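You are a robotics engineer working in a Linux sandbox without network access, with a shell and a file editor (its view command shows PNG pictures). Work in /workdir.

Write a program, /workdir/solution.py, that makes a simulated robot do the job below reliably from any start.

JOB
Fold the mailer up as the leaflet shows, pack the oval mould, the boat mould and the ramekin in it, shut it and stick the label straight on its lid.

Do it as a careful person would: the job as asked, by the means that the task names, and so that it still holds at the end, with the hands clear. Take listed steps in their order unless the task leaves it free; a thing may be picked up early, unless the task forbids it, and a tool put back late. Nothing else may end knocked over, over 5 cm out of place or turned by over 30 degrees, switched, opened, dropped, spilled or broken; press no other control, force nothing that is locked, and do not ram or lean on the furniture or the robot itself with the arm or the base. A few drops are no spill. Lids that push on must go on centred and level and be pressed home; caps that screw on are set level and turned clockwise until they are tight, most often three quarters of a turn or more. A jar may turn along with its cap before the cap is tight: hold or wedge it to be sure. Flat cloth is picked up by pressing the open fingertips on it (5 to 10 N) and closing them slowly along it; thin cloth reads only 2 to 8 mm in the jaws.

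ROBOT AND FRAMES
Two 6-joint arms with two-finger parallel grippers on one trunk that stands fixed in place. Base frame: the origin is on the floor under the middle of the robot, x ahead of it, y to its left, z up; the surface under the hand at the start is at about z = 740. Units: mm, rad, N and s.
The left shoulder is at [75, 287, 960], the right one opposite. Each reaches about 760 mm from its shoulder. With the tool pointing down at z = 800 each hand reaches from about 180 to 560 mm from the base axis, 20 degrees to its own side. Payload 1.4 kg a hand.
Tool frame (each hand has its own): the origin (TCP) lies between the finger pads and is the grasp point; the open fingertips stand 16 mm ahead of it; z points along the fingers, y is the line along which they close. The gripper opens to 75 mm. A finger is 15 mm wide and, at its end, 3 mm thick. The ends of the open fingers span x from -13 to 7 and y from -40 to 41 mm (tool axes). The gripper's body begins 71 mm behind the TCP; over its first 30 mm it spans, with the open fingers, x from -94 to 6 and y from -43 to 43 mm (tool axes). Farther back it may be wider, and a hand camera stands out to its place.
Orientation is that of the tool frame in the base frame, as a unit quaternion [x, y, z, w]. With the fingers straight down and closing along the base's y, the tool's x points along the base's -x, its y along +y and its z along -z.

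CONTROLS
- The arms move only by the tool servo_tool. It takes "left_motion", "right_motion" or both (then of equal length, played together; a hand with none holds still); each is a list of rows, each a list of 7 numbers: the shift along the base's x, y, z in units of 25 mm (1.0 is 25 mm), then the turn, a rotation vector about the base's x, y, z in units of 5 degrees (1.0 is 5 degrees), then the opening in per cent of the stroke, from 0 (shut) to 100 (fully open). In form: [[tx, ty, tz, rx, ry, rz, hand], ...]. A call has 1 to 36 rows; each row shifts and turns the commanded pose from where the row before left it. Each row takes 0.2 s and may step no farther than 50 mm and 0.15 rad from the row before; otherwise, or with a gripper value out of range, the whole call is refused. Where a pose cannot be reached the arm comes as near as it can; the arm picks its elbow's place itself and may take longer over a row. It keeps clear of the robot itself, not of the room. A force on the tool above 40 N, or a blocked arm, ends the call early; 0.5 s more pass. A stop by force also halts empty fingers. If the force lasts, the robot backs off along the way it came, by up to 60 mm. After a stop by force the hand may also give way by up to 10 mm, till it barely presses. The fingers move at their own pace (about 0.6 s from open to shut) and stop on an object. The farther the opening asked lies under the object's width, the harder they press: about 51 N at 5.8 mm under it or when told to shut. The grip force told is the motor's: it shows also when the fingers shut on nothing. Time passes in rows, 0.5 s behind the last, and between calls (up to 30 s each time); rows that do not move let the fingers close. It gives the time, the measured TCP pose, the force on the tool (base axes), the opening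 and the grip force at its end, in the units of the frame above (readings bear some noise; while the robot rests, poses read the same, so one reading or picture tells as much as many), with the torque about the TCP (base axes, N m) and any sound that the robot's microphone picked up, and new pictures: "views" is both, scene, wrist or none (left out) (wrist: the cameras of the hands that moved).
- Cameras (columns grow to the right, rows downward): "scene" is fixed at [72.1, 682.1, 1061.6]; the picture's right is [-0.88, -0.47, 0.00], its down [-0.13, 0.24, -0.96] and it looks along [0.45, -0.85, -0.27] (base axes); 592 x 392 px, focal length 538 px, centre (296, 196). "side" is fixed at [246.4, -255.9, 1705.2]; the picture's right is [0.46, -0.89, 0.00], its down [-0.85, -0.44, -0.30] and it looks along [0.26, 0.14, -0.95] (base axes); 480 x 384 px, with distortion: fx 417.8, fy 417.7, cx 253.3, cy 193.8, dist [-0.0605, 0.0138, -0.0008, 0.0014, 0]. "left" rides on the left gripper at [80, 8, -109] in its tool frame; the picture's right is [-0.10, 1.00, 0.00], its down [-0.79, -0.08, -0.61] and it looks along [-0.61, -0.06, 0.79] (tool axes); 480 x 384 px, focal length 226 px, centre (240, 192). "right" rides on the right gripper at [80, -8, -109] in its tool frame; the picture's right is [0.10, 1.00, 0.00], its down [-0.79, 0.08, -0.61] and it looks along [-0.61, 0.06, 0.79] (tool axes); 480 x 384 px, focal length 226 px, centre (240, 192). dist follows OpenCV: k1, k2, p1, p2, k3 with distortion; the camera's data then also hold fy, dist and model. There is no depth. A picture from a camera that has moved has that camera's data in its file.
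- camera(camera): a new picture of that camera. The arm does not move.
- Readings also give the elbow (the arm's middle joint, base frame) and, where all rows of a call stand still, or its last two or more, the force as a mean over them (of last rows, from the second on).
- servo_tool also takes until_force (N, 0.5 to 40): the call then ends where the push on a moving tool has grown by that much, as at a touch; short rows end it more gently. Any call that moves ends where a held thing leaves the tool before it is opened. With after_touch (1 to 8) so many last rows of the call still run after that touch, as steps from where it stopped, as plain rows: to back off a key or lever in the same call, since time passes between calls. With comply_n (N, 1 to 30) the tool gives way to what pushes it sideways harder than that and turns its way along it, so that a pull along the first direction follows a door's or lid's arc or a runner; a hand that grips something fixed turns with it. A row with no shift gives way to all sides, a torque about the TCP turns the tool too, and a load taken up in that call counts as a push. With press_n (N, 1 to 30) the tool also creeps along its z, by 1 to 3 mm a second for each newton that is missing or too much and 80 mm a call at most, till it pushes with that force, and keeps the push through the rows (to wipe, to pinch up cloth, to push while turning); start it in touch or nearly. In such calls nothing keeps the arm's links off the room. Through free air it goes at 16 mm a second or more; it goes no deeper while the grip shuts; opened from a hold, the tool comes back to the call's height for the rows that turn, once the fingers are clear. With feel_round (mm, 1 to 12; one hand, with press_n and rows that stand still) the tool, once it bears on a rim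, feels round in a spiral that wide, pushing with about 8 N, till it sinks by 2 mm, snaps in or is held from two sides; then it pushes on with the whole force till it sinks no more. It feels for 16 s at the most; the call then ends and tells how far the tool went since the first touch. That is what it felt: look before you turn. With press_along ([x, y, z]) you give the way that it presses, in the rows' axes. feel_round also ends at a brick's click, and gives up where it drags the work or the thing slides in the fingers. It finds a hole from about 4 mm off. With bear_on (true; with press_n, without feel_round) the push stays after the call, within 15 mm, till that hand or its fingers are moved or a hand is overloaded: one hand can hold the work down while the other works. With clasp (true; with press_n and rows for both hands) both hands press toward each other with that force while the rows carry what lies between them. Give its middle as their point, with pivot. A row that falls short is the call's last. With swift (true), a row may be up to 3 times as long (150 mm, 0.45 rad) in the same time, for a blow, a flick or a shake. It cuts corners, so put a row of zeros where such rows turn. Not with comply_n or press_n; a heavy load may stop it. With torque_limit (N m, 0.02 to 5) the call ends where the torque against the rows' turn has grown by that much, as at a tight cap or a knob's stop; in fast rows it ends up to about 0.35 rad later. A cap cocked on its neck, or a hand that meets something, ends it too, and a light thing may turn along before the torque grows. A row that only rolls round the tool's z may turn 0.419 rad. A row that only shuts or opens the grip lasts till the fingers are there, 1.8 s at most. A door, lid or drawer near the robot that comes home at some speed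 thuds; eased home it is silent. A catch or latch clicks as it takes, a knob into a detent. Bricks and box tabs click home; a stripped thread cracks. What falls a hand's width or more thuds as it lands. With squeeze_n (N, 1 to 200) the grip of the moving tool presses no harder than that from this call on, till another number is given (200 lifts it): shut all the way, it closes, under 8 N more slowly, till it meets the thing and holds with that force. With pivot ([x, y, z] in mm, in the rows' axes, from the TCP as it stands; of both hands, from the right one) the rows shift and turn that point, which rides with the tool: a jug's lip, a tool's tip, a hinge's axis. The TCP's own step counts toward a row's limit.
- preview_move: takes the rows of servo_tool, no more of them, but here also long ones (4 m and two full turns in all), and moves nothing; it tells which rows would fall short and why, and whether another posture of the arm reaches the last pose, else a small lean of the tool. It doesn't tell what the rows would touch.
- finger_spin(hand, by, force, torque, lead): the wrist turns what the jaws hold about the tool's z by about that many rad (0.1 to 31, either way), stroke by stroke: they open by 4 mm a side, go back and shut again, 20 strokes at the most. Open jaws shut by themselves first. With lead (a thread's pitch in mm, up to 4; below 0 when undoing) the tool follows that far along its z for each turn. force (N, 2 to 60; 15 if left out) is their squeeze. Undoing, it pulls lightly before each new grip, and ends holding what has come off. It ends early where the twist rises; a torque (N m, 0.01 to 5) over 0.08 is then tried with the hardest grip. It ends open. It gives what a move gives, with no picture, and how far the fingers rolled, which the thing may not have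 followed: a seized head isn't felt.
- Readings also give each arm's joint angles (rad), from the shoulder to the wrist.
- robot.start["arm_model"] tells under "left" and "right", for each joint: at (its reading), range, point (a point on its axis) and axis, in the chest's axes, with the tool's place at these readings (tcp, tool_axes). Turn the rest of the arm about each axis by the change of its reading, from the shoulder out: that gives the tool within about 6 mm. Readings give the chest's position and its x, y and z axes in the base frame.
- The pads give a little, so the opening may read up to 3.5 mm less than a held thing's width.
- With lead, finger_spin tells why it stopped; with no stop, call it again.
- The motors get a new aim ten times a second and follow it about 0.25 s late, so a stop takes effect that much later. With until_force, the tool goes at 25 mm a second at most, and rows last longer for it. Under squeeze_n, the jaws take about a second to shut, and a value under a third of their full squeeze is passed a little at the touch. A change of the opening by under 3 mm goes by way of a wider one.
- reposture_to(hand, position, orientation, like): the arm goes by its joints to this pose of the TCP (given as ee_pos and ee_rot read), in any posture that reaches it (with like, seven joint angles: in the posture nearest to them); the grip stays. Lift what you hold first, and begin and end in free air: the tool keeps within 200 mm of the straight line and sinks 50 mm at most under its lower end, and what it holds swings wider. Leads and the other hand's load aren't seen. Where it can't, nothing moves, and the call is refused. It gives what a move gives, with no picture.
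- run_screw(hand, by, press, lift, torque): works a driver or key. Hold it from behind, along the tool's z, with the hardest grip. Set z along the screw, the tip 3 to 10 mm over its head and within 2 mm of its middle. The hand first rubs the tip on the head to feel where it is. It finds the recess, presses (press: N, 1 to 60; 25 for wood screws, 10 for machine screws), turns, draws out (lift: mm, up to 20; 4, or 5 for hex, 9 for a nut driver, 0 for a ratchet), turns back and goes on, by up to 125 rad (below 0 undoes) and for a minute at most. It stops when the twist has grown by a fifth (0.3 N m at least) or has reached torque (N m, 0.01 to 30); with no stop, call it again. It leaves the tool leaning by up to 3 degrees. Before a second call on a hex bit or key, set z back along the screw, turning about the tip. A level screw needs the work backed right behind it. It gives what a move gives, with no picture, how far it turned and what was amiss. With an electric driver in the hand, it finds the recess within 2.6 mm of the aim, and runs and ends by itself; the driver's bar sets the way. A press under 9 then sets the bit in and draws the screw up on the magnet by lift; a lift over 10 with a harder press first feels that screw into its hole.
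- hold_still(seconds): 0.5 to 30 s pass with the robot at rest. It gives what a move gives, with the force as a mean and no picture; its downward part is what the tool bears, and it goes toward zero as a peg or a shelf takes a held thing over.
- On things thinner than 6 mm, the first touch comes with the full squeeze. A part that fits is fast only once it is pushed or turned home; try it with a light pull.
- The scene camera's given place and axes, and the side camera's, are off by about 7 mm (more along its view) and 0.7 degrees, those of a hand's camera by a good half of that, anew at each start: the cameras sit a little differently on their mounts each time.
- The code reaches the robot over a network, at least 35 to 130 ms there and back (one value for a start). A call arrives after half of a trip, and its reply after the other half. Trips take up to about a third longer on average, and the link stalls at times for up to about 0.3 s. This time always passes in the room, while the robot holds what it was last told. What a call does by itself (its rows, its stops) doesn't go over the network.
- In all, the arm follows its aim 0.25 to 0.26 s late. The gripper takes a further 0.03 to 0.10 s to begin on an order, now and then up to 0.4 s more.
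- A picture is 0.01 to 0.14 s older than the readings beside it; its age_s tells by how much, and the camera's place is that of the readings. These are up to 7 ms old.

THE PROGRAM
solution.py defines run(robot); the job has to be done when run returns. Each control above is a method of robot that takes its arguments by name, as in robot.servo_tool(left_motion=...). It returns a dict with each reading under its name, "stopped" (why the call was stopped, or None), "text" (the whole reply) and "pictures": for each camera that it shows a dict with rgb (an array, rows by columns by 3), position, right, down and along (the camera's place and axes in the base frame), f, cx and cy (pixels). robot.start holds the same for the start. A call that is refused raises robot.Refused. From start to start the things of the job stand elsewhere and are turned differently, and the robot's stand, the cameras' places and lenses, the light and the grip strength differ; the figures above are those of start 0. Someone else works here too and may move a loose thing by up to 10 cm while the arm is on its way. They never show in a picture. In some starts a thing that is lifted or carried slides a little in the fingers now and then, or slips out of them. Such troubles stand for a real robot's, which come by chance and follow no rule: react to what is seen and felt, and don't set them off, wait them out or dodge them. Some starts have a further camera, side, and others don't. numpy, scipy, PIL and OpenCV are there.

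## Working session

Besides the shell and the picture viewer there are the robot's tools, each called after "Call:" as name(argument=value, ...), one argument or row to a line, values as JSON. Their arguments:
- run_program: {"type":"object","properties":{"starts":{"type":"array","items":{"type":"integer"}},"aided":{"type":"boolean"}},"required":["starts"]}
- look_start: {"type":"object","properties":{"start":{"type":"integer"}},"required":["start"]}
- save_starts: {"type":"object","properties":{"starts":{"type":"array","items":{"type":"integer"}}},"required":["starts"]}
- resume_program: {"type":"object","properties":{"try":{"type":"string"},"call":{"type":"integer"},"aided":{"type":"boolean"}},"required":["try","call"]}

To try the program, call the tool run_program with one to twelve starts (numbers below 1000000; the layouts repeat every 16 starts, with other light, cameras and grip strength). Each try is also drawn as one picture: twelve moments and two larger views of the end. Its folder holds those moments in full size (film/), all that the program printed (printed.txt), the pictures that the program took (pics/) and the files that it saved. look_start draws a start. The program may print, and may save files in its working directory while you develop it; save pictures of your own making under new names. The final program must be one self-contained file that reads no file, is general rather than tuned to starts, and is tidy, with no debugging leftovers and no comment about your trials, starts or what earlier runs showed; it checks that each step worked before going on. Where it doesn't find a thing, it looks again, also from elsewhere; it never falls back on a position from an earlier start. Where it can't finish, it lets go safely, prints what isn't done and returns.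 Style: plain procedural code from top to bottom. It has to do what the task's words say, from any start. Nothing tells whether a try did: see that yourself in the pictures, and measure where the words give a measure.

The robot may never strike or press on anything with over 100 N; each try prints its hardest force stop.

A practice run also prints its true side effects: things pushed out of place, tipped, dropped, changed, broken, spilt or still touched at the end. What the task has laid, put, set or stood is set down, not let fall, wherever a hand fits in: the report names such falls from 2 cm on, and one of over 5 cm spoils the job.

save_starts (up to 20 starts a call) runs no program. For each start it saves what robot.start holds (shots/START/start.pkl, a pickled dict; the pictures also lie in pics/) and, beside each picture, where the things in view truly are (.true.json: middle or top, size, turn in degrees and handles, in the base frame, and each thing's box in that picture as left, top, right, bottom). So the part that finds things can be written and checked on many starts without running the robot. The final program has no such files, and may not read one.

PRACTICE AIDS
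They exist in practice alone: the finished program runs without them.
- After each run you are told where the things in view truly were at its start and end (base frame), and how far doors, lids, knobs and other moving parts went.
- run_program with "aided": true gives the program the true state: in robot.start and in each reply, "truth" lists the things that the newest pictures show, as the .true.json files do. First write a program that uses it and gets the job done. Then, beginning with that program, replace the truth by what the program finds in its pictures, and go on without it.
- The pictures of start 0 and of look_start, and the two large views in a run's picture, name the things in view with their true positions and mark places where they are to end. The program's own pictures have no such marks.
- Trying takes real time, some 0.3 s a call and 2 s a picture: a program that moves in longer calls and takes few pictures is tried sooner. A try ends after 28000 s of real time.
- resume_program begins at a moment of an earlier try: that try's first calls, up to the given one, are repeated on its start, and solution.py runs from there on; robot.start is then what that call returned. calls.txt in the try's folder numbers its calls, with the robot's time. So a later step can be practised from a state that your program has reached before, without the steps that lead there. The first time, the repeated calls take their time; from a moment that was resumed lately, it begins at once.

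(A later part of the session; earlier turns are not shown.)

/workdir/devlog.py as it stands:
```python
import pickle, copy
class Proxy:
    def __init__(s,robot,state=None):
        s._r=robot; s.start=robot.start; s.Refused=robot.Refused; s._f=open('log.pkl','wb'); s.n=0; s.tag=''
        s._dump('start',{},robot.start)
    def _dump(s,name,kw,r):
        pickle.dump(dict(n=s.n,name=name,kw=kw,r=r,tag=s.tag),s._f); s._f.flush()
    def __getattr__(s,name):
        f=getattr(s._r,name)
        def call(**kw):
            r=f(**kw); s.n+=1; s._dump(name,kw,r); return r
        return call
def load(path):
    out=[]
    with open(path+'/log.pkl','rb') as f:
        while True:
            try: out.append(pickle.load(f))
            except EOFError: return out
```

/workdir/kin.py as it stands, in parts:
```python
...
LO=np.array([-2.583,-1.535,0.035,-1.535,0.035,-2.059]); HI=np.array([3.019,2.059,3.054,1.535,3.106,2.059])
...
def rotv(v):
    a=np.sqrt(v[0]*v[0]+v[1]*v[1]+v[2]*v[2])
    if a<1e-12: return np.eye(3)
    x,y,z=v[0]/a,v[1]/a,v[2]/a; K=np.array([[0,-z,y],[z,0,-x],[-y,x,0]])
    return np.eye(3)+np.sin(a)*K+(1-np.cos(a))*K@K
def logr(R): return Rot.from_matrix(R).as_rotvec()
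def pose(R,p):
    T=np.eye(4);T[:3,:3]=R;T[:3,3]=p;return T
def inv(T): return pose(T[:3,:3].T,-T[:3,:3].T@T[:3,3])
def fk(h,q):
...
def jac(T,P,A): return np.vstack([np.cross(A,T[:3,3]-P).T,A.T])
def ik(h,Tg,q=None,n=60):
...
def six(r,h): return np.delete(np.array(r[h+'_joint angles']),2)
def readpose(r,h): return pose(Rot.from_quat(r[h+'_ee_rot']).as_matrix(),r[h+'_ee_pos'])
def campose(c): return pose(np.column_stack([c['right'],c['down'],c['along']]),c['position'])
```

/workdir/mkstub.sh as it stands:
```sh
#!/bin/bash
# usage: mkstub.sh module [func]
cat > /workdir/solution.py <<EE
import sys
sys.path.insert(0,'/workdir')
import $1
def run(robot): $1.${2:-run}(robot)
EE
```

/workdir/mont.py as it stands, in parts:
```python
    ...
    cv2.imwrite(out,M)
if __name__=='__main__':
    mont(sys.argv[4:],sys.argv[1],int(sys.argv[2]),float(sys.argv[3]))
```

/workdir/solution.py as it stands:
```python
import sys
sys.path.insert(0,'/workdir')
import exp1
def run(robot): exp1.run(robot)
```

View /tmp/a.png

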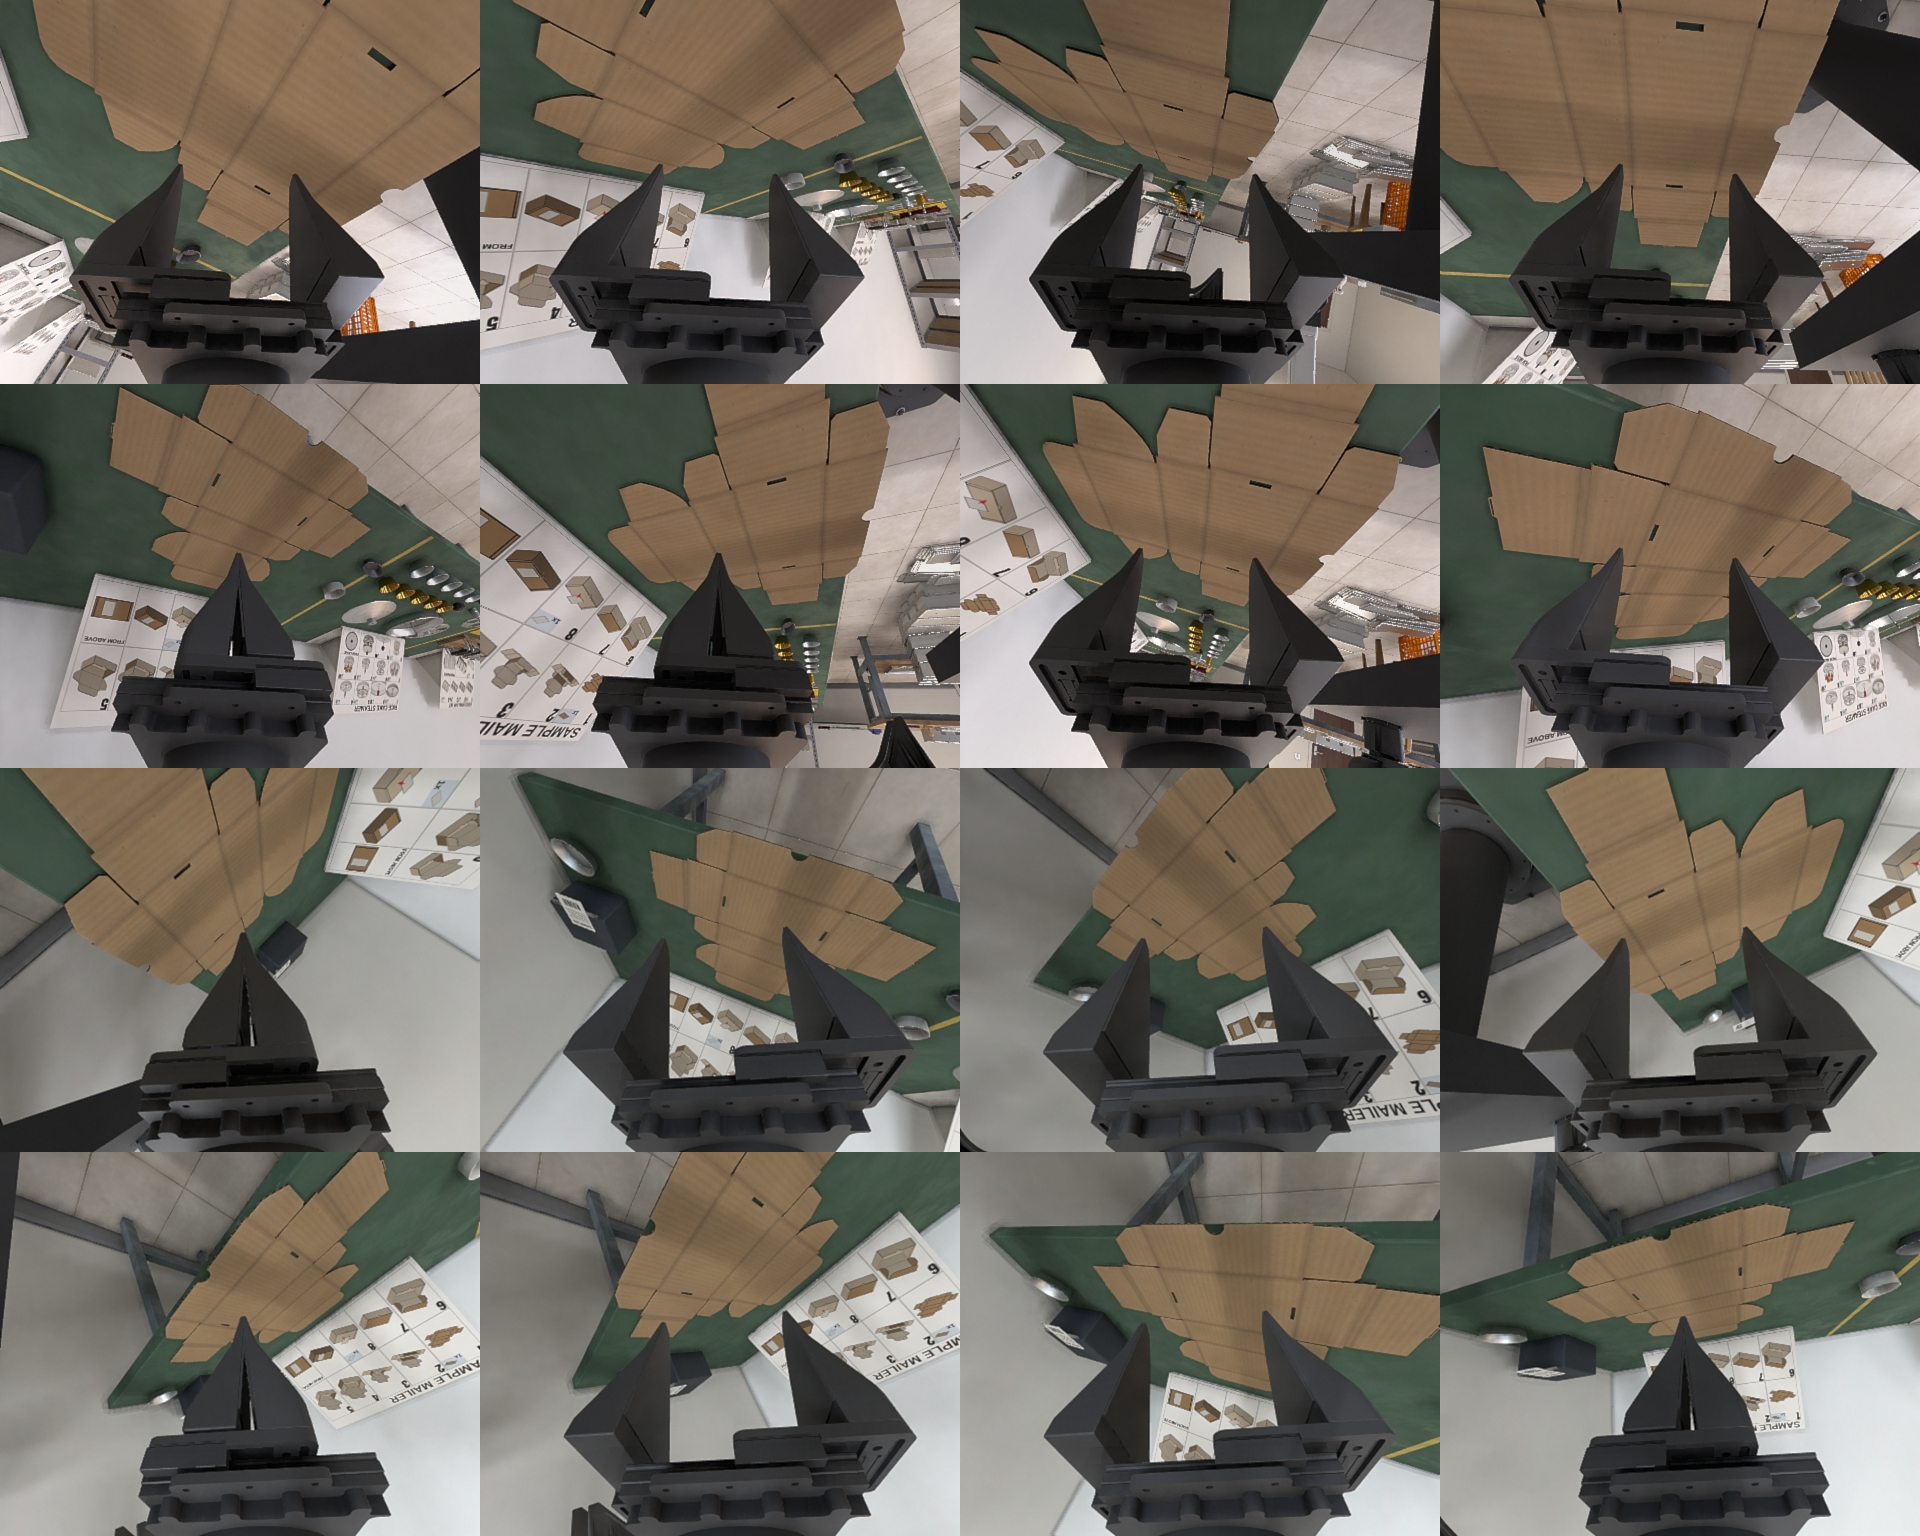

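```bash
cd /workdir; cat > outl.py <<'E'
import devlog,cv2,numpy as np,pickle
from kin import *
from scipy.optimize import least_squares
from scipy.ndimage import map_coordinates
def brown(rgb):
    a=cv2.GaussianBlur(rgb.astype(np.float32),(0,0),0.7)+3
    return ((a[...,0]-a[...,1])/a.sum(2)>0.035)&((a[...,0]-a[...,2])/a.sum(2)>0.1)&(a[...,0]>45)
def green(rgb):
    a=cv2.GaussianBlur(rgb.astype(np.float32),(0,0),0.7)+3
    return ((a[...,1]-a[...,0])/a.sum(2)>0.05)
if __name__=='__main__':
    L=devlog.load('runs/005_start11')
    half=[(-108,0),(-108,85),(-104,112),(-88,129),(-56,129),(-54,88),(-52,146),(-47,148),(-47,208),(47,208),(47,148),(52,146),(54,88),(56,129),(88,129),(104,112),(108,80),(150,116),(175,118),(208,78),(245,72),(260,55),(260,0)]
    poly=np.array(half+[(x,-y) for x,y in half[::-1]],float)
    S=2; M=np.zeros((1200,1200),np.uint8); cv2.fillPoly(M,[np.int32((poly+300)*S)],1)
    sd=(cv2.distanceTransform(1-M,cv2.DIST_L2,5)-cv2.distanceTransform(M,cv2.DIST_L2,5))/S
    B=pose(np.eye(3),[444,-14,743])
    views=[]
    for e in L[1:]:
        for c,p in e['r'].get('pictures',{}).items():
            b=brown(p['rgb']).astype(np.uint8); b=cv2.morphologyEx(b,cv2.MORPH_OPEN,np.ones((3,3)))
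            n,lab,stt,_=cv2.connectedComponentsWithStats(b); b=(lab==1+np.argmax(stt[1:,4])).astype(np.uint8)
            cs=max(cv2.findContours(b,cv2.RETR_EXTERNAL,cv2.CHAIN_APPROX_NONE)[0],key=len)[:,0]
            g=cv2.dilate(green(p['rgb']).astype(np.uint8),np.ones((7,7)))
            cs=cs[(g[cs[:,1],cs[:,0]]>0)&(cs[:,0]>2)&(cs[:,0]<477)&(cs[:,1]>2)]
            rays=np.c_[(cs+0.5-[240,192])/225.7,np.ones(len(cs))]
            views.append(dict(h=c,rgb=p['rgb'],C=inv(B)@campose(p),rays=rays,q=six(e['r'],c),r={k:v for k,v in e['r'].items() if k!='pictures'}))
    def hit(C,rays):
        d=rays@C[:3,:3].T; t=-C[2,3]/d[:,2]; return C[:2,3]+d[:,:2]*t[:,None],t
    def fit(v,sd,S,sc):
        def f(x):
            C=v['C']@pose(rotv(x[:3]/100),x[3:]); P,t=hit(C,v['rays'])
            return np.r_[map_coordinates(sd,[(P[:,1]+300)*S,(P[:,0]+300)*S],order=1,mode='nearest')*200/t,x*0.3]
        x=np.zeros(6)
        for s in sc: x=least_squares(f,x,loss='cauchy',f_scale=s,diff_step=None,x_scale=1).x
        v['C']=v['C']@pose(rotv(x[:3]/100),x[3:]); return np.median(np.abs(f(x)))
    for v in views: v['C0']=v['C'].copy()
    for it in range(4):
        print(np.round([fit(v,sd,S,(10,3) if it==0 else (1,)) for v in views],1))
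        g=(np.arange(1200))/S-300; X,Y=np.meshgrid(g,g); acc=np.zeros((1200,1200,3));W=np.zeros((1200,1200))+1e-9; ab=np.zeros((1200,1200))
        for v in views:
            Ci=inv(v['C']); P=X[...,None]*Ci[:3,0]+Y[...,None]*Ci[:3,1]+Ci[:3,3]; z=np.maximum(P[...,2],1)
            u=np.float32(P[...,0]/z*225.7+239.5); w=np.float32(P[...,1]/z*225.7+191.5)
            im=cv2.remap(v['rgb'],u,w,cv2.INTER_LINEAR); b=cv2.remap(np.float32(brown(v['rgb'])),u,w,cv2.INTER_LINEAR)
            ok=(u>1)&(u<478)&(w>1)&((w<160)|((w<250)&(np.abs(u-240)>170)))
            wt=ok*(v['C'][2,3]/z**3*1e4)**2
            acc+=im*wt[...,None];W+=wt; ab+=b*wt
        ab=(ab+ab[::-1])/(W+W[::-1]); M=np.uint8(ab>0.5); M=cv2.morphologyEx(M,cv2.MORPH_OPEN,np.ones((5,5)))
        cs=max(cv2.findContours(M,cv2.RETR_EXTERNAL,cv2.CHAIN_APPROX_NONE)[0],key=len); M[:]=0; cv2.fillPoly(M,[cs],1)
        sd=(cv2.distanceTransform(1-M,cv2.DIST_L2,5)-cv2.distanceTransform(M,cv2.DIST_L2,5))/S
    im=(acc+acc[::-1])/(W+W[::-1])[...,None]
    pickle.dump((views,im),open('/tmp/views.pkl','wb'))
    im=np.uint8(np.clip(im*1.5,0,255))[580:1050,360:1150,::-1]; im=cv2.resize(im,None,fx=2.5,fy=2.5,interpolation=cv2.INTER_CUBIC)
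    for x in range(-120,280,10):
        for y in range(0,230,10): cv2.circle(im,(int((x+120)*5+1),int((y+10)*5+1)),1,(255,255,0),-1)
    for x in range(-100,280,20): cv2.putText(im,str(x),((x+120)*5-10,20),0,0.5,(255,255,255),1)
    for y in range(0,230,20): cv2.putText(im,str(y),(0,(y+10)*5+5),0,0.5,(255,255,255),1)
    cv2.imwrite('/tmp/a.png',im)
E
python3 outl.py
```

```text
[ 7.4 13.2  4.5  1.8  4.8  3.1  8.8  4.5  4.4 10.   1.9  8.4  3.4  6.4
  4.3  4.6 18.  12.8  9.2 11.  10.3 13.4 14.2 20.3  7.6 12.2 14.9 19.9
 13.4 12.   8.  16.7]
[1.6 0.9 0.9 1.  1.3 0.9 1.4 0.9 0.8 1.2 1.2 0.7 1.  1.5 0.9 0.8 1.1 1.1
 1.1 1.4 1.9 2.2 1.9 0.8 1.8 1.  2.6 4.3 1.5 0.8 1.6 1.4]
[0.7 0.9 0.8 0.7 1.1 0.7 0.7 0.6 0.7 0.9 0.7 0.6 0.8 1.1 0.8 0.8 0.9 0.9
 1.  1.3 0.9 1.5 1.5 0.5 1.  1.1 1.3 2.4 1.3 1.  1.2 1.2]
[0.7 0.8 0.7 0.6 0.9 0.7 0.6 0.5 0.7 0.9 0.6 0.6 0.7 0.9 0.8 0.8 0.9 1.
 1.  1.2 0.7 1.3 1.3 0.6 1.  0.9 1.1 2.2 1.  0.9 1.2 1.1]
```

View /tmp/a.png

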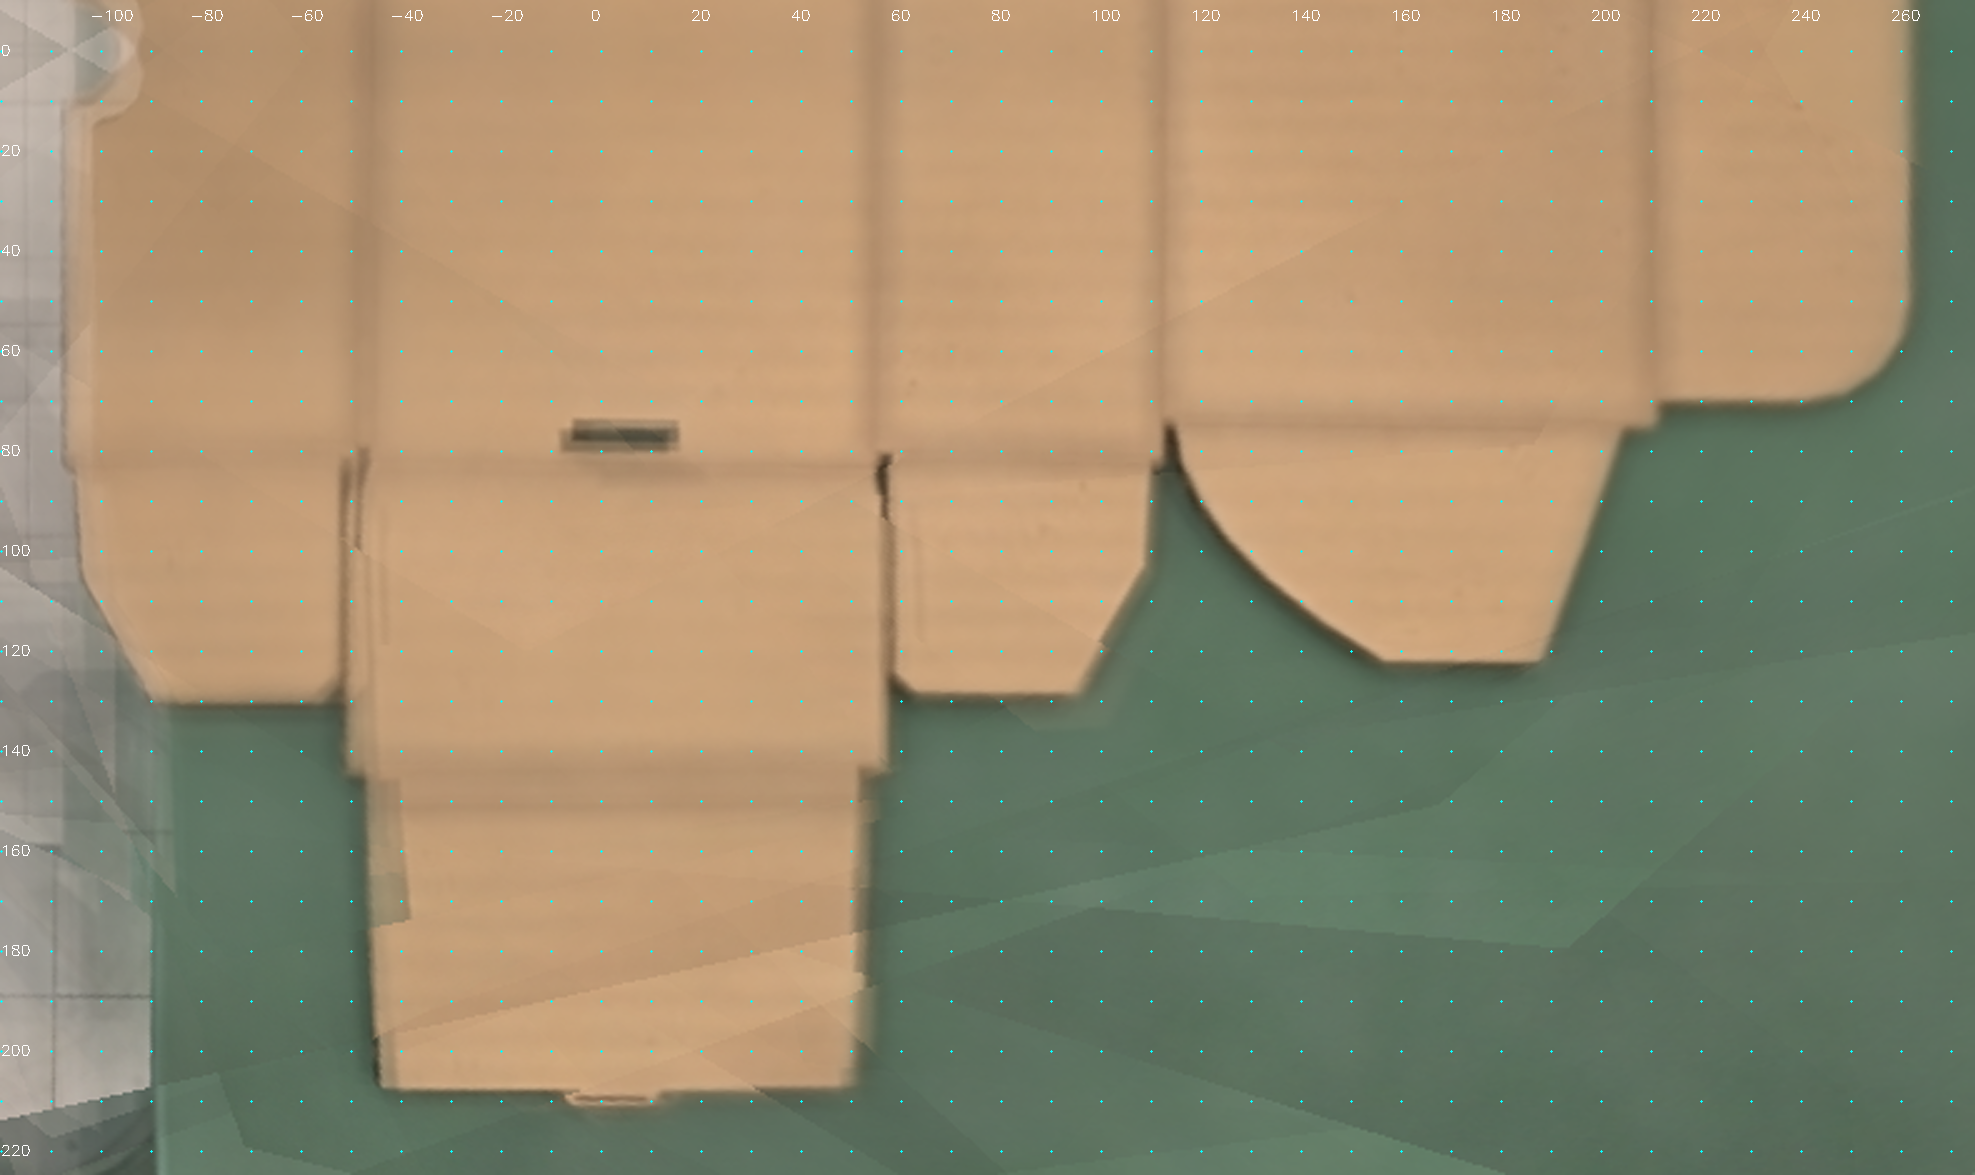

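```bash
cd /workdir; python3 - <<'E'
import json,glob,numpy as np
from collections import defaultdict
D=defaultdict(list)
for s in range(16):
    T={}
    for f in glob.glob(f'shots/{s}/pics/*.true.json'):
        for t in json.load(open(f))['things']: T[t['name']]=t
    c=np.array(T['mailer']['centre']); a=np.radians(T['mailer']['yaw']+90)
    R=np.array([[np.cos(a),np.sin(a),0],[-np.sin(a),np.cos(a),0],[0,0,1]])
    for n,t in T.items():
        if n.startswith('mailer ') and 'centre' in t:
            n=n.replace('left ','').replace('right ','')
            f=lambda p:(R@(np.array(p)-c))
            g=lambda p:[p[0],abs(p[1])]
            D[n].append(np.r_[g(f(t['centre'])),g(f(t['pivot'])),g(f(t['handles'][0])) if 'handles' in t else [0,0]])
for n,v in D.items(): print(n,len(v),np.mean(v,0).round(1))
E
cat > outl2.py <<'E'
import pickle,cv2,numpy as np
from kin import *
from scipy.optimize import least_squares
from scipy.ndimage import map_coordinates
views,_=pickle.load(open('/tmp/views.pkl','rb'))
names='fw e0 e1 e2 e3 e4 e5 ey ow oy iw0 iw1 iy w0 w1 w2 w3 wy ly lx fy fx sx s0 s1 wc fr'.split()
p0=dict(fw=108.3,e0=106.5,e1=105,e2=104,e3=92,e4=58,e5=54,ey=130,ow=53,oy=146,iw0=49,iw1=47.5,iy=209,w0=111,w1=155,w2=186,w3=203,wy=124,ly=78,lx=210,fy=72.5,fx=260,sx=11,s0=79,s1=84.5,wc=9,fr=20)
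def segs(p):
    globals().update(p); S=[]
    def chain(*P): S.extend(zip(P[:-1],P[1:]))
    chain((-fw,14),(-fw,84)); chain((-e0,86),(-e1,e2),(-e3,ey),(-e4,ey))
    chain((-ow,132),(-ow,oy)); chain((-iw0,149),(-iw1,iy),(-11,iy)); chain((11,iy),(iw1,iy),(iw0,149)); chain((ow,oy),(ow,132))
    chain((e4,ey),(e3,ey),(e1,e2),(e0,90))
    t=np.linspace(0.25,1,5); a=np.array([w0,ly]);b=np.array([w1,wy]); n=np.array([-1,1])/2**.5
    chain(*[a+(b-a)*s+n*wc*4*s*(1-s) for s in t],(w2,wy),(w3,ly))
    chain((lx+2,fy),*[(fx-fr+fr*np.sin(s),fy-fr+fr*np.cos(s)) for s in np.linspace(0,np.pi/2,5)],(fx,0))
    chain((sx,s0),(sx,s1),(-sx,s1),(-sx,s0),(sx,s0))
    return np.array([[a,b] for a,b in S],float)
S0=segs(p0); idx=[];ts=[]
for i,(a,b) in enumerate(S0):
    n=max(1,int(np.linalg.norm(b-a)/5)); idx+=[i]*n; ts+=list((np.arange(n)+1)/(n+1))
idx=np.array(idx);ts=np.array(ts)[:,None]
def pts(p):
    S=segs(p); P=S[idx,0]*(1-ts)+S[idx,1]*ts; d=S[idx,1]-S[idx,0]; d/=np.linalg.norm(d,axis=1)[:,None]; N=np.c_[-d[:,1],d[:,0]]
    z=np.zeros((2*len(P),1)); return np.c_[np.r_[P,P*[1,-1]],z],np.c_[np.r_[N,N*[1,-1]],z]
def proj(C,P):
    Q=(P-C[:3,3])@C[:3,:3]; return Q[:,:2]/np.maximum(Q[:,2:],1)*225.7+[239.5,191.5]
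def match(v,p,rng):
    P,N=pts(p);u=proj(v['C'],P);d=np.c_[N[:,1],-N[:,0],N[:,2]];t=proj(v['C'],P+d)-u;t/=np.linalg.norm(t,axis=1)[:,None]+1e-9
    n=np.c_[-t[:,1],t[:,0]]; n*=np.sign(((proj(v['C'],P+N)-u)*n).sum(1))[:,None]
    a=cv2.GaussianBlur(v['rgb'].astype(np.float32),(0,0),0.7); f=a[...,0]-0.7*a[...,1]
    s=np.arange(-rng-1.5,rng+1.51,0.25); Q=u[:,None]+n[:,None]*s[None,:,None]
    F=map_coordinates(f,[Q[...,1],Q[...,0]],order=1); G=F[:,:-8]-F[:,8:]; k=G.argmax(1); g=G.max(1)
    w=np.maximum(G-0.6*g[:,None],0)*(np.abs(np.arange(G.shape[1])-k[:,None])<7); off=(w*s[4:-4]).sum(1)/(w.sum(1)+1e-9)
    ok=(g>10)&(u[:,0]>6)&(u[:,0]<474)&(u[:,1]>6)&((u[:,1]<158)|((u[:,1]<240)&(np.abs(u[:,0]-240)>150)))
    return np.where(ok)[0],(u+n*off[:,None])[ok],n[ok]
def res(v,C,P):
    i,u,n=v['m']; return ((proj(C,P[i])-u)*n).sum(1)
p=dict(p0)
for it,rng in enumerate([10,8,6,5,4,3,3,2,2,2,2,2]):
    P,_=pts(p)
    for v in views:
        v['m']=match(v,p,rng)
        x=least_squares(lambda x:np.r_[res(v,v['C']@pose(rotv(x[:3]/100),x[3:]),P),x*0.1],np.zeros(6),loss='cauchy',f_scale=rng/4).x
        v['C']=v['C']@pose(rotv(x[:3]/100),x[3:])
    if it>2:
        free=[n for n in names if n not in('fx','ly','lx','w0','oy','iy')]
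        def f(x):
            P,_=pts({**p,**dict(zip(free,x))}); return np.r_[np.concatenate([res(v,v['C'],P) for v in views]),(x-[p0[n] for n in free])*0.3]
        x=least_squares(f,[p[n] for n in free],loss='cauchy',f_scale=0.5).x; p.update(zip(free,x))
print({k:round(float(v),1) for k,v in p.items()})
P,_=pts(p); print([(len(v['m'][0]),round(float(np.median(np.abs(res(v,v['C'],P)))),2)) for v in views])
pickle.dump(views,open('/tmp/views2.pkl','wb'))
np.set_printoptions(precision=1,suppress=True,linewidth=200)
for v in views:
    h=v['h'];Tr=readpose(v['r'],h); B=pose(np.eye(3),[444,-14,743]); Tt=B@v['C']@inv(v['C0'])@inv(B)@Tr
    print(h,v['q'],Tt[:3,3]-Tr[:3,3],np.degrees(logr(Tr[:3,:3].T@Tt[:3,:3])))
E
python3 outl2.py
```

```text
mailer wall top 23 [  0.  149.7  -0.  146.3   0.    0. ]
mailer inner wall 21 [2.000e-01 1.812e+02 1.000e-01 1.531e+02 1.000e-01 2.021e+02]
mailer outer wall 25 [  0.  117.5   0.   88.2   0.    0. ]
mailer back ear 13 [ 79.2 107.1  81.3  84.7  75.5 124.2]
mailer front ear 23 [-79.  107.4 -81.3  84.8 -75.3 124.5]
mailer lid wing 4 [159.8  98.  157.7  77.  169.7 118.1]
mailer back wall 4 [80.5  0.4 51.4  0.5  0.   0. ]
mailer front wall 12 [-80.3   0.4 -51.5   0.4   0.    0. ]
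mailer lid 1 [159.7   1.1 109.1   0.2   0.    0. ]
{'fw': 108.5, 'e0': 106.7, 'e1': 105.4, 'e2': 106.5, 'e3': 91.2, 'e4': 58.0, 'e5': 54.0, 'ey': 131.4, 'ow': 53.0, 'oy': 146.0, 'iw0': 48.9, 'iw1': 45.8, 'iy': 209.0, 'w0': 111.0, 'w1': 155.0, 'w2': 184.8, 'w3': 201.3, 'wy': 125.0, 'ly': 78.0, 'lx': 210.0, 'fy': 72.1, 'fx': 260.0, 'sx': 10.6, 's0': 78.8, 's1': 83.3, 'wc': 7.7, 'fr': 22.8}
[(58, 0.08), (109, 0.14), (127, 0.12), (114, 0.07), (147, 0.07), (61, 0.07), (41, 0.08), (84, 0.08), (118, 0.2), (104, 0.07), (76, 0.07), (105, 0.07), (101, 0.06), (102, 0.1), (84, 0.13), (81, 0.13), (104, 0.06), (107, 0.09), (142, 0.18), (144, 0.19), (104, 0.09), (104, 0.07), (131, 0.08), (103, 0.07), (130, 0.1), (110, 0.11), (146, 0.09), (116, 0.08), (133, 0.18), (118, 0.07), (161, 0.18), (101, 0.09)]
right [ 0.7  0.8  1.2  0.8  1.5 -1.3] [  0.7 -10.8  -0.5] [-0.2 -0.5  1.3]
right [ 0.7  0.1  2.6 -0.2  1.9  0.4] [-7.9 -3.1 -1.7] [-0.4  1.9  0.5]
right [ 0.5  0.5  1.8  0.3  1.4 -0. ] [-6.9 -5.7 -1.1] [-0.6  0.5  0.7]
right [ 0.4  0.3  1.7  0.8  1.4 -1.4] [-1.6 -5.7 -0.2] [-0.3 -0.8  1.1]
right [ 0.2  0.2  2.3  0.2  0.9 -1.3] [-2.2 -7.9 -0.7] [-0.5 -0.4  0.8]
right [ 0.6  1.   0.9  1.   1.4 -0.4] [-2.8 -7.9  1.2] [-0.7 -0.3  0.6]
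right [ 0.7  1.   0.9  1.2  1.5 -0.9] [-1.  -9.2 -0.2] [-0.6 -0.3  1.4]
right [ 0.7  0.5  1.4  1.1  1.6 -0.9] [-2.3 -8.3 -0.8] [-0.8 -0.1  0.8]
right [0.5 0.2 1.7 0.9 1.5 0.1] [-7.2 -1.8  2.8] [-0.5  1.4  0.4]
right [ 0.6  0.1  2.3  0.1  1.5 -0.3] [-6.4 -9.4 -2.7] [-1.   0.8  0.9]
right [ 0.4  0.7  1.3  1.   1.4 -0.8] [-1.5 -4.2  1.9] [-0.  -0.9  0.9]
right [ 1.1  0.3  1.9  0.6  2.1 -0.3] [-5.6 -8.1 -4.5] [-1.3  0.5 -0.1]
right [ 0.4  0.4  1.8  0.5  1.3 -1.1] [ -1.5 -10.3   0.2] [0.1 0.1 1.3]
right [0.6 0.4 2.  0.2 1.5 0.7] [-6.9 -5.6  1.1] [-0.4  1.4  0.4]
right [0.4 0.5 1.8 0.5 1.4 0.1] [-6.5 -3.   5.1] [-0.3  1.1  1.3]
right [0.7 0.5 1.8 0.6 1.5 1.2] [-5.2 -3.3  1.9] [-0.2  1.9  0. ]
left [ 0.4  0.2  2.4 -0.2  1.3 -1.3] [-9.6 -5.1 10.5] [-4.6  0.2 -1.5]
left [ 0.6  0.6  1.1  1.3  1.6 -0.1] [ -3.  -14.5  -0.8] [-1.8 -4.9 -2.5]
left [0.8 0.3 1.7 0.7 1.6 1.1] [ -2.8 -15.1   6.3] [ 2.7 -2.9 -2.1]
left [0.7 0.3 1.7 0.8 1.6 0.7] [ -2.9 -18.2   4.3] [ 1.9 -4.5 -2.9]
left [ 0.6  0.6  1.1  1.4  1.5 -0.1] [ -4.5 -18.   -1.8] [-1.4 -4.6 -2.9]
left [ 0.6  0.5  1.6  0.8  1.5 -0.8] [ -8.1 -12.5   1.4] [-4.  -2.3 -2.5]
left [ 0.4  0.4  1.8  0.7  1.4 -1.4] [-7.7 -7.9  4.9] [-4.7  0.2 -2. ]
left [ 0.7  0.4  1.5  0.9  1.6 -1. ] [ -9.3 -14.1   2.4] [-4.4 -2.  -2.5]
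left [1.1 0.1 2.2 0.5 2.  0.1] [ -8.5 -17.8   3.1] [-0.1 -3.6 -4. ]
left [0.8 0.1 2.2 0.4 1.7 1.1] [  0.5 -12.4   8.7] [ 3.3 -2.3 -2.3]
left [ 1.   0.2  2.   0.5  2.  -0.1] [ -8.  -17.5   2.4] [-1.2 -3.7 -4.4]
left [ 0.6  0.2  2.2  0.   1.6 -1.1] [-10.   -9.    8.6] [-4.7 -1.  -2.9]
left [0.6 0.3 2.1 0.4 1.4 0.6] [ -0.8 -13.7   8.3] [ 1.  -4.4 -1.7]
left [ 0.6  0.8  0.9  1.3  1.5 -1.3] [-10.2 -11.8   0.8] [-4.8 -0.8 -2.6]
left [1.  0.2 2.1 0.6 2.  0.7] [ -5.1 -20.2   5.4] [ 1.3 -2.7 -4.2]
left [0.9 0.7 1.3 0.9 1.8 0. ] [ -6.3 -18.2   1.8] [-0.9 -4.7 -4. ]
```

```bash
cd /workdir; cat > calan.py <<'E'
import pickle,numpy as np
from kin import *
from scipy.optimize import least_squares
views=pickle.load(open('/tmp/views2.pkl','rb'))
np.set_printoptions(precision=2,suppress=True,linewidth=200)
B=pose(np.eye(3),[444,-14,743])
def grav(h,q):
    T,P,A=fk(h,q)
    cs=[(P[1]+P[2])/2,(P[2]+P[3])/2,(P[3]+P[4])/2,P[5],T[:3,3]+T[:3,:3]@[-35,0,-90]]; ms=[1.2,0.9,0.45,0.35,0.7]
    return np.array([sum(A[j]@np.cross(c-P[j],[0,0,-9.81e-3*m]) for k,(c,m) in enumerate(zip(cs,ms)) if k+1>=j) for j in range(6)])
for h in('right','left'):
    V=[v for v in views if v['h']==h]
    M0=inv(readpose(V[0]['r'],h))@B@V[0]['C0']
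    G=[grav(h,v['q']) for v in V]
    for mode in ('off','grav','both'):
        def f(x,full=False):
            out=[]
            for v,g in zip(V,G):
                q=v['q']+np.radians(x[:6]+(mode!='off')*x[12:18]*g+(mode=='both')*x[18:24]*np.tanh(g/0.02))
                T=fk(h,q)[0]; Tt=B@v['C']@inv(M0@pose(rotv(np.radians(x[6:9])),x[9:12]))
                out.append(np.r_[Tt[:3,3]-T[:3,3],np.degrees(logr(Tt[:3,:3]@T[:3,:3].T))*4])
            if full: return np.array(out)
            return np.r_[np.ravel(out),x[:6]/3,x[6:9]/0.4,x[9:12]/3,x[12:]/1]
        x=least_squares(f,np.zeros(24),loss='soft_l1').x; r=f(x,True)
        print(h,mode,x.reshape(4,6).round(2).tolist(),'rms',np.sqrt((r**2).mean(0))/[1,1,1,4,4,4])
    print((r/[1,1,1,4,4,4]).round(1).T)
E
python3 calan.py
```

```text
right off [[-0.87, -0.12, 0.63, -0.09, -1.48, 0.03], [0.55, -0.21, -0.22, 1.07, 0.05, -5.62], [0.0, 0.0, 0.0, 0.0, 0.0, 0.0], [0.0, 0.0, 0.0, 0.0, 0.0, 0.0]] rms [1.05 1.71 1.44 0.26 0.34 0.39]
right grav [[-0.85, -0.02, 0.21, -0.1, -1.49, 0.04], [0.53, -0.23, -0.23, 0.93, -0.11, -5.42], [0.0, -0.02, 0.09, 0.1, 0.59, 0.16], [0.0, 0.0, 0.0, 0.0, 0.0, 0.0]] rms [0.96 1.74 1.48 0.24 0.32 0.39]
right both [[-0.86, 0.03, 0.12, -0.04, -1.48, 0.01], [0.52, -0.24, -0.24, 0.97, -0.05, -5.51], [-0.0, -0.02, 0.1, 0.06, 0.99, -0.02], [-0.0, 0.0, 0.01, -0.03, -0.1, 0.28]] rms [0.97 1.69 1.48 0.24 0.33 0.39]
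[[ 0.2  0.2 -1.  -0.   1.3  0.4 -0.4 -0.7 -0.8  0.2  2.3 -1.4  2.  -0.1 -0.1 -0.3]
 [-1.5  0.2  1.3  2.1  0.3 -0.4 -1.  -0.5  2.9 -2.2  3.7 -0.3 -0.9 -1.1  1.5 -2.1]
 [-0.8  0.8  0.   0.2  0.7 -0.1 -1.7 -1.7  2.8 -0.6  1.9 -1.6  1.4  0.1  2.9 -1.5]
 [-0.  -0.   0.1  0.  -0.1  0.2 -0.  -0.1 -0.6  0.   0.3 -0.  -0.4  0.1 -0.5  0.1]
 [-0.   0.4 -0.2  0.2  0.2 -0.5 -0.1  0.1  0.   0.3 -0.9 -0.1 -0.3 -0.1  0.4 -0.1]
 [-0.2  0.  -0.1  0.   0.6  0.  -0.6  0.   0.3  0.  -0.2  0.9 -0.4  0.1 -0.6  0.5]]
left off [[1.51, -2.18, 3.3, -5.25, 1.33, 4.07], [0.07, 0.32, 0.4, -6.16, 2.2, -0.29], [0.0, 0.0, 0.0, 0.0, 0.0, 0.0], [0.0, 0.0, 0.0, 0.0, 0.0, 0.0]] rms [2.03 2.41 2.71 0.47 0.48 0.39]
left grav [[1.55, -4.1, 2.3, -5.23, 1.34, 4.17], [0.12, 0.41, 0.5, -5.86, 1.27, 1.29], [-0.0, 0.19, 0.25, 0.17, 3.13, 0.22], [0.0, 0.0, 0.0, 0.0, 0.0, 0.0]] rms [1.78 2.11 1.27 0.73 0.3  0.37]
left both [[1.55, -3.82, 2.18, -4.94, 1.32, 4.12], [0.14, 0.41, 0.5, -5.9, 1.3, 1.19], [0.0, 0.19, 0.24, 0.1, 2.66, -0.02], [0.0, -0.27, 0.2, -0.3, 0.08, 0.25]] rms [1.79 2.08 1.28 0.77 0.29 0.31]
[[-0.  -0.3 -1.9 -2.7 -3.1 -0.8 -0.8  0.  -0.2 -0.1  1.3 -0.1  0.8 -4.9 -0.1  1.9]
 [ 1.2  4.2 -0.1 -1.8 -0.2  0.1 -0.6 -3.7 -3.   1.  -2.8 -0.1  0.8  1.7 -3.2  1.4]
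 [ 1.2 -2.2 -0.9  0.  -1.5 -0.3  2.3  0.   2.6 -1.   0.8  1.3 -0.6 -0.7  0.5 -0.3]
 [ 0.9 -0.8  0.1 -0.5 -1.1 -0.  -0.2  0.1  1.4  0.2  1.   1.  -0.1 -0.5  1.4 -0.4]
 [-0.1 -0.4 -0.2 -0.4 -0.   0.1 -0.1  0.1  0.5  0.1  0.1 -0.1 -0.2 -0.2  0.5 -0.5]
 [ 0.2  0.  -0.2  0.5  0.3  0.   0.1 -0.4 -0.2 -0.7  0.3  0.5  0.1  0.1  0.1  0.2]]
```

```bash
cd /workdir
python3 - <<'E'
from kin import *
import devlog
L=devlog.load('runs/005_start11')
np.set_printoptions(precision=2,suppress=True,linewidth=200)
X=[];Y=[]
for e in L[3:92]:
    h,T=e['tag'];r=e['r'];q=six(r,h); qc,_=ik(h,T,q); J=jac(*fk(h,q))
    tau=J[:3].T@r[h+'_ft_force']/1000+J[3:].T@r[h+'_moment']; X.append(qc-q);Y.append(tau)
X=np.array(X);Y=np.array(Y)
for j in range(6):
    p=np.polyfit(X[:,j],Y[:,j],1); print(j,p,np.std(Y[:,j]-np.polyval(p,X[:,j])),np.degrees(np.percentile(X[:75,j],[3,10,90,97])))
for n in (1,80,88,92,100): print(n,[t['centre'] for t in L[n]['r'].get('truth',[]) if t['name']=='mailer'],len(L[n]['r'].get('truth',[])))
print(L[100]['r'].keys())
E
```

```text
0 [-39.13  -0.02] 0.21992501883892868 [-0.6  -0.52  0.42  0.44]
1 [-43.48  -0.14] 1.0875928998010935 [-1.81 -1.66  1.41  1.52]
2 [-81.49  -0.33] 0.4581344920520526 [-1.62 -1.53  0.76  0.84]
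3 [15.31  0.07] 0.7357627868996808 [-1.12 -0.91  1.31  1.48]
4 [3.41 0.04] 0.13264800569582708 [-0.9  -0.7   0.36  0.67]
5 [-6.43 -0.01] 0.038967352061111384 [-0.97 -0.85  0.77  0.85]
1 [[427.0, -25.0, 741.0]] 16
80 [[427.0, -25.0, 741.0]] 16
88 [[431.0, -22.0, 741.0]] 16
92 [[444.0, -14.0, 742.0]] 16
100 [[444.0, -14.0, 742.0]] 16
dict_keys(['stopped', 'text', 'time_s', 'left_ee_pos', 'left_ee_rot', 'left_ft_force', 'left_moment', 'left_width', 'left_grip_force', 'left_joint angles', 'left_elbow', 'right_ee_pos', 'right_ee_rot', 'right_ft_force', 'right_moment', 'right_width', 'right_grip_force', 'right_joint angles', 'right_elbow', "right joints allow a turn about the tool's z of", 'chest position', 'chest axes', 'stops so far', 'truth', 'pictures'])
```

```bash
cd /workdir; cat > core.py <<'E'
import numpy as np
from kin import *
HANDS=('left','right')
KP=np.array([80,80,80,10,10,10.])
BAND=np.radians([[-0.5,-1.6,-1.5,-1.0,-0.7,-0.85],[0.45,1.5,0.8,1.1,0.55,0.8]])
TIP=np.array([-3,0,15.])
S={}
def begin(r):
    for h in HANDS:
        q=six(r,h)
        S[h]=dict(q=q,qc=q.copy(),Tc=readpose(r,h),band=BAND.copy(),way=np.zeros(6),off=np.zeros(6),grip=r[h+'_width'],F=np.zeros(3))
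        S[h]['aim']=true_pose(h)
    S['r']=r
def true_pose(h,q=None):
    return fk(h,(S[h]['q'] if q is None else q)+S[h]['off'])[0]
def tip(h,pt=TIP):
    T=true_pose(h); return T[:3,:3]@pt+T[:3,3]
def tool(az,tilt,roll,p,pt=TIP):
    R=rotv([0,0,np.radians(az)])@rotv([0,np.radians(180-tilt),0])@rotv([0,0,np.radians(roll)])
    return pose(R,np.array(p,float)-R@pt)
def line(T0,T1,step=25,rstep=0.1,pt=TIP):
    a,b=T0[:3,:3]@pt+T0[:3,3],T1[:3,:3]@pt+T1[:3,3]; rv=logr(T1[:3,:3]@T0[:3,:3].T)
    n=int(max(1,np.ceil(np.linalg.norm(b-a)/step),np.ceil(np.linalg.norm(rv)/rstep)))
    out=[]
    for t in np.arange(1,n+1)/n:
        R=rotv(rv*t)@T0[:3,:3]; out.append(pose(R,a+(b-a)*t-R@pt))
    return out
def commands(h,track):
    s=S[h]; q=s['q'].copy(); qc=s['qc'].copy(); way=s['way'].copy(); seed=q+s['off']; out=[]
    for T,g,F in track:
        seed,err=ik(h,T,seed)
        if err>3: print('unreachable',h,T[:3,3].round(),round(err,1),seed.round(2))
        qd=seed-s['off']; d=qd-q; go=np.abs(d)>np.radians(0.08)
        way=np.where(go,np.sign(d),way); q=np.where(go,qd,q)
        load=np.zeros(6)
        if np.any(F):
            Tt,P,A=fk(h,seed); load=np.cross(A,Tt[:3,:3]@TIP+Tt[:3,3]-P)@F/1000/KP
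        qc=np.clip(q+np.where(way>0,s['band'][1],np.where(way<0,s['band'][0],0))+load,LO,HI)
        out.append((qc,g,way))
    return out
def play(robot,tracks,views='none',learn=True,**opts):
    n=max(len(t) for t in tracks.values())
    plan={h:commands(h,t+[t[-1]]*(n-len(t))) for h,t in tracks.items()}
    last={h:S[h]['Tc'] for h in plan}; rows={h:[] for h in plan}
    for k in range(n):
        Ts={h:fk(h,plan[h][k][0])[0] for h in plan}
        ds={h:np.r_[Ts[h][:3,3]-last[h][:3,3],logr(Ts[h][:3,:3]@last[h][:3,:3].T)] for h in plan}
        m=int(max(max(np.linalg.norm(d[:3])/49,np.linalg.norm(d[3:])/0.148) for d in ds.values()))+1
        for h,d in ds.items():
            for i in range(1,m+1):
                T=pose(rotv(d[3:]*i/m)@last[h][:3,:3],last[h][:3,3]+d[:3]*i/m)
                rows[h].append(([*map(float,d[:3]/m/25),*map(float,np.degrees(d[3:])/m/5),float(np.clip(plan[h][k][1]/0.75,0,100))],T))
        last=Ts
    total=len(next(iter(rows.values()))); q0={h:S[h]['q'] for h in plan}
    for a in range(0,total,36):
        r=robot.servo_tool(views=views if a+36>=total else 'none',**{h+'_motion':[x[0] for x in rows[h][a:a+36]] for h in plan},**opts)
        S['r']=r
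        for h in HANDS: S[h]['q']=six(r,h)
        if r['stopped']:
            print('STOP',r['stopped'])
            for h in plan: S[h].update(qc=S[h]['q'].copy(),Tc=readpose(r,h),way=np.zeros(6),aim=true_pose(h),F=np.zeros(3))
            return r
        for k in r:
            if 'reach' in k or 'clear' in k: print('NOTE',k,r[k])
    for h in plan:
        s=S[h]; s.update(qc=plan[h][-1][0],Tc=last[h],way=plan[h][-1][2],aim=tracks[h][-1][0],grip=tracks[h][-1][1],F=tracks[h][-1][2])
        if learn and not np.any(s['F']):
            lag=s['qc']-s['q']
            for j in range(6):
                if s['way'][j]*(s['q'][j]-q0[h][j])>np.radians(0.1) and abs(lag[j])<np.radians(3):
                    k=int(s['way'][j]>0); s['band'][k,j]+=0.4*(lag[j]-s['band'][k,j])
    return r
def track(h,poses,grip=None,F=(0,0,0),step=25,rstep=0.1,still=1,start=None):
    g=S[h]['grip'] if grip is None else grip; T0=S[h]['aim'] if start is None else start; out=[]
    for T in poses: out+=line(T0,T,step,rstep); T0=T
    return [(T,g,np.array(F,float)) for T in out+[T0]*still]
def miss(h):
    A=S[h]['aim']; return tip(h)-(A[:3,:3]@TIP+A[:3,3])
def go(robot,h,*poses,views='none',tol=None,learn=True,opts={},**kw):
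    r=play(robot,{h:track(h,poses,**kw)},views if tol is None else 'none',learn,**opts)
    if tol is not None:
        for i in range(4):
            if np.linalg.norm(miss(h))<tol: break
            r=play(robot,{h:track(h,[],still=2)})
        if views!='none': r=play(robot,{h:track(h,[],still=1)},views)
    return r
E
cat > exp2.py <<'E'
from core import *
import devlog
np.set_printoptions(precision=1,suppress=True,linewidth=200)
def ang(r): return {t['name'][7:]:t['now'] for t in r['truth'] if 'now' in t and abs(t['now'])>0.5},[(t['centre'],t['yaw'],t['tilt']) for t in r['truth'] if t['name']=='mailer']
def run(robot):
    robot=devlog.Proxy(robot); begin(robot.start)
    S['right']['off']=np.radians([-0.87,-0.12,0.63,-0.09,-1.48,0.03]); S['left']['off']=np.radians([1.51,-2.18,3.3,-5.25,1.33,4.07])
    for h in HANDS: S[h]['aim']=true_pose(h)
    f=open('out.txt','w')
    def P(*a): print(*a,file=f,flush=True)
    go(robot,'left',tool(-70,35,0,[400,130,800]),grip=0,tol=1); P(miss('left'))
    for roll,g in ((-100,0),(-55,0),(-10,0),(35,0),(80,0),(-10,75),(80,75)):
        go(robot,'right',tool(10,0,roll,[390,-110,790]),grip=g); P(miss('right'))
        go(robot,'right',tol=1); P('  ',miss('right'))
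    return
E
python3 - <<'E'
from core import *
np.set_printoptions(precision=2,suppress=True,linewidth=200)
for roll in (-100,-55,-10,35,80): print(ik('right',tool(10,0,roll,[390,-150,790])))
for a in [(-90,0,0,[380,20,800]),(-80,10,0,[380,20,770]),(-60,20,0,[380,20,770])]: print(ik('left',tool(*a)))
E
```

```text
(array([ 0.54,  0.55,  1.85,  0.74,  1.57, -1.38]), np.float64(0.01891881248365299))
(array([ 0.49,  0.64,  1.7 ,  0.8 ,  1.57, -0.64]), np.float64(0.0018402641455701437))
(array([0.42, 0.66, 1.65, 0.82, 1.57, 0.07]), np.float64(0.0028133580901057425))
(array([0.35, 0.62, 1.73, 0.79, 1.57, 0.78]), np.float64(0.005146277071296282))
(array([0.31, 0.53, 1.88, 0.73, 1.57, 1.54]), np.float64(0.0001807024042124273))
(array([ 0.79,  0.83,  1.31,  1.  ,  1.57, -0.78]), np.float64(0.008155082531458874))
(array([ 0.73,  0.76,  1.56,  0.68,  1.46, -0.66]), np.float64(0.007473901624910177))
(array([ 0.7 ,  0.63,  1.81,  0.37,  1.45, -0.33]), np.float64(0.016177383877768625))
```

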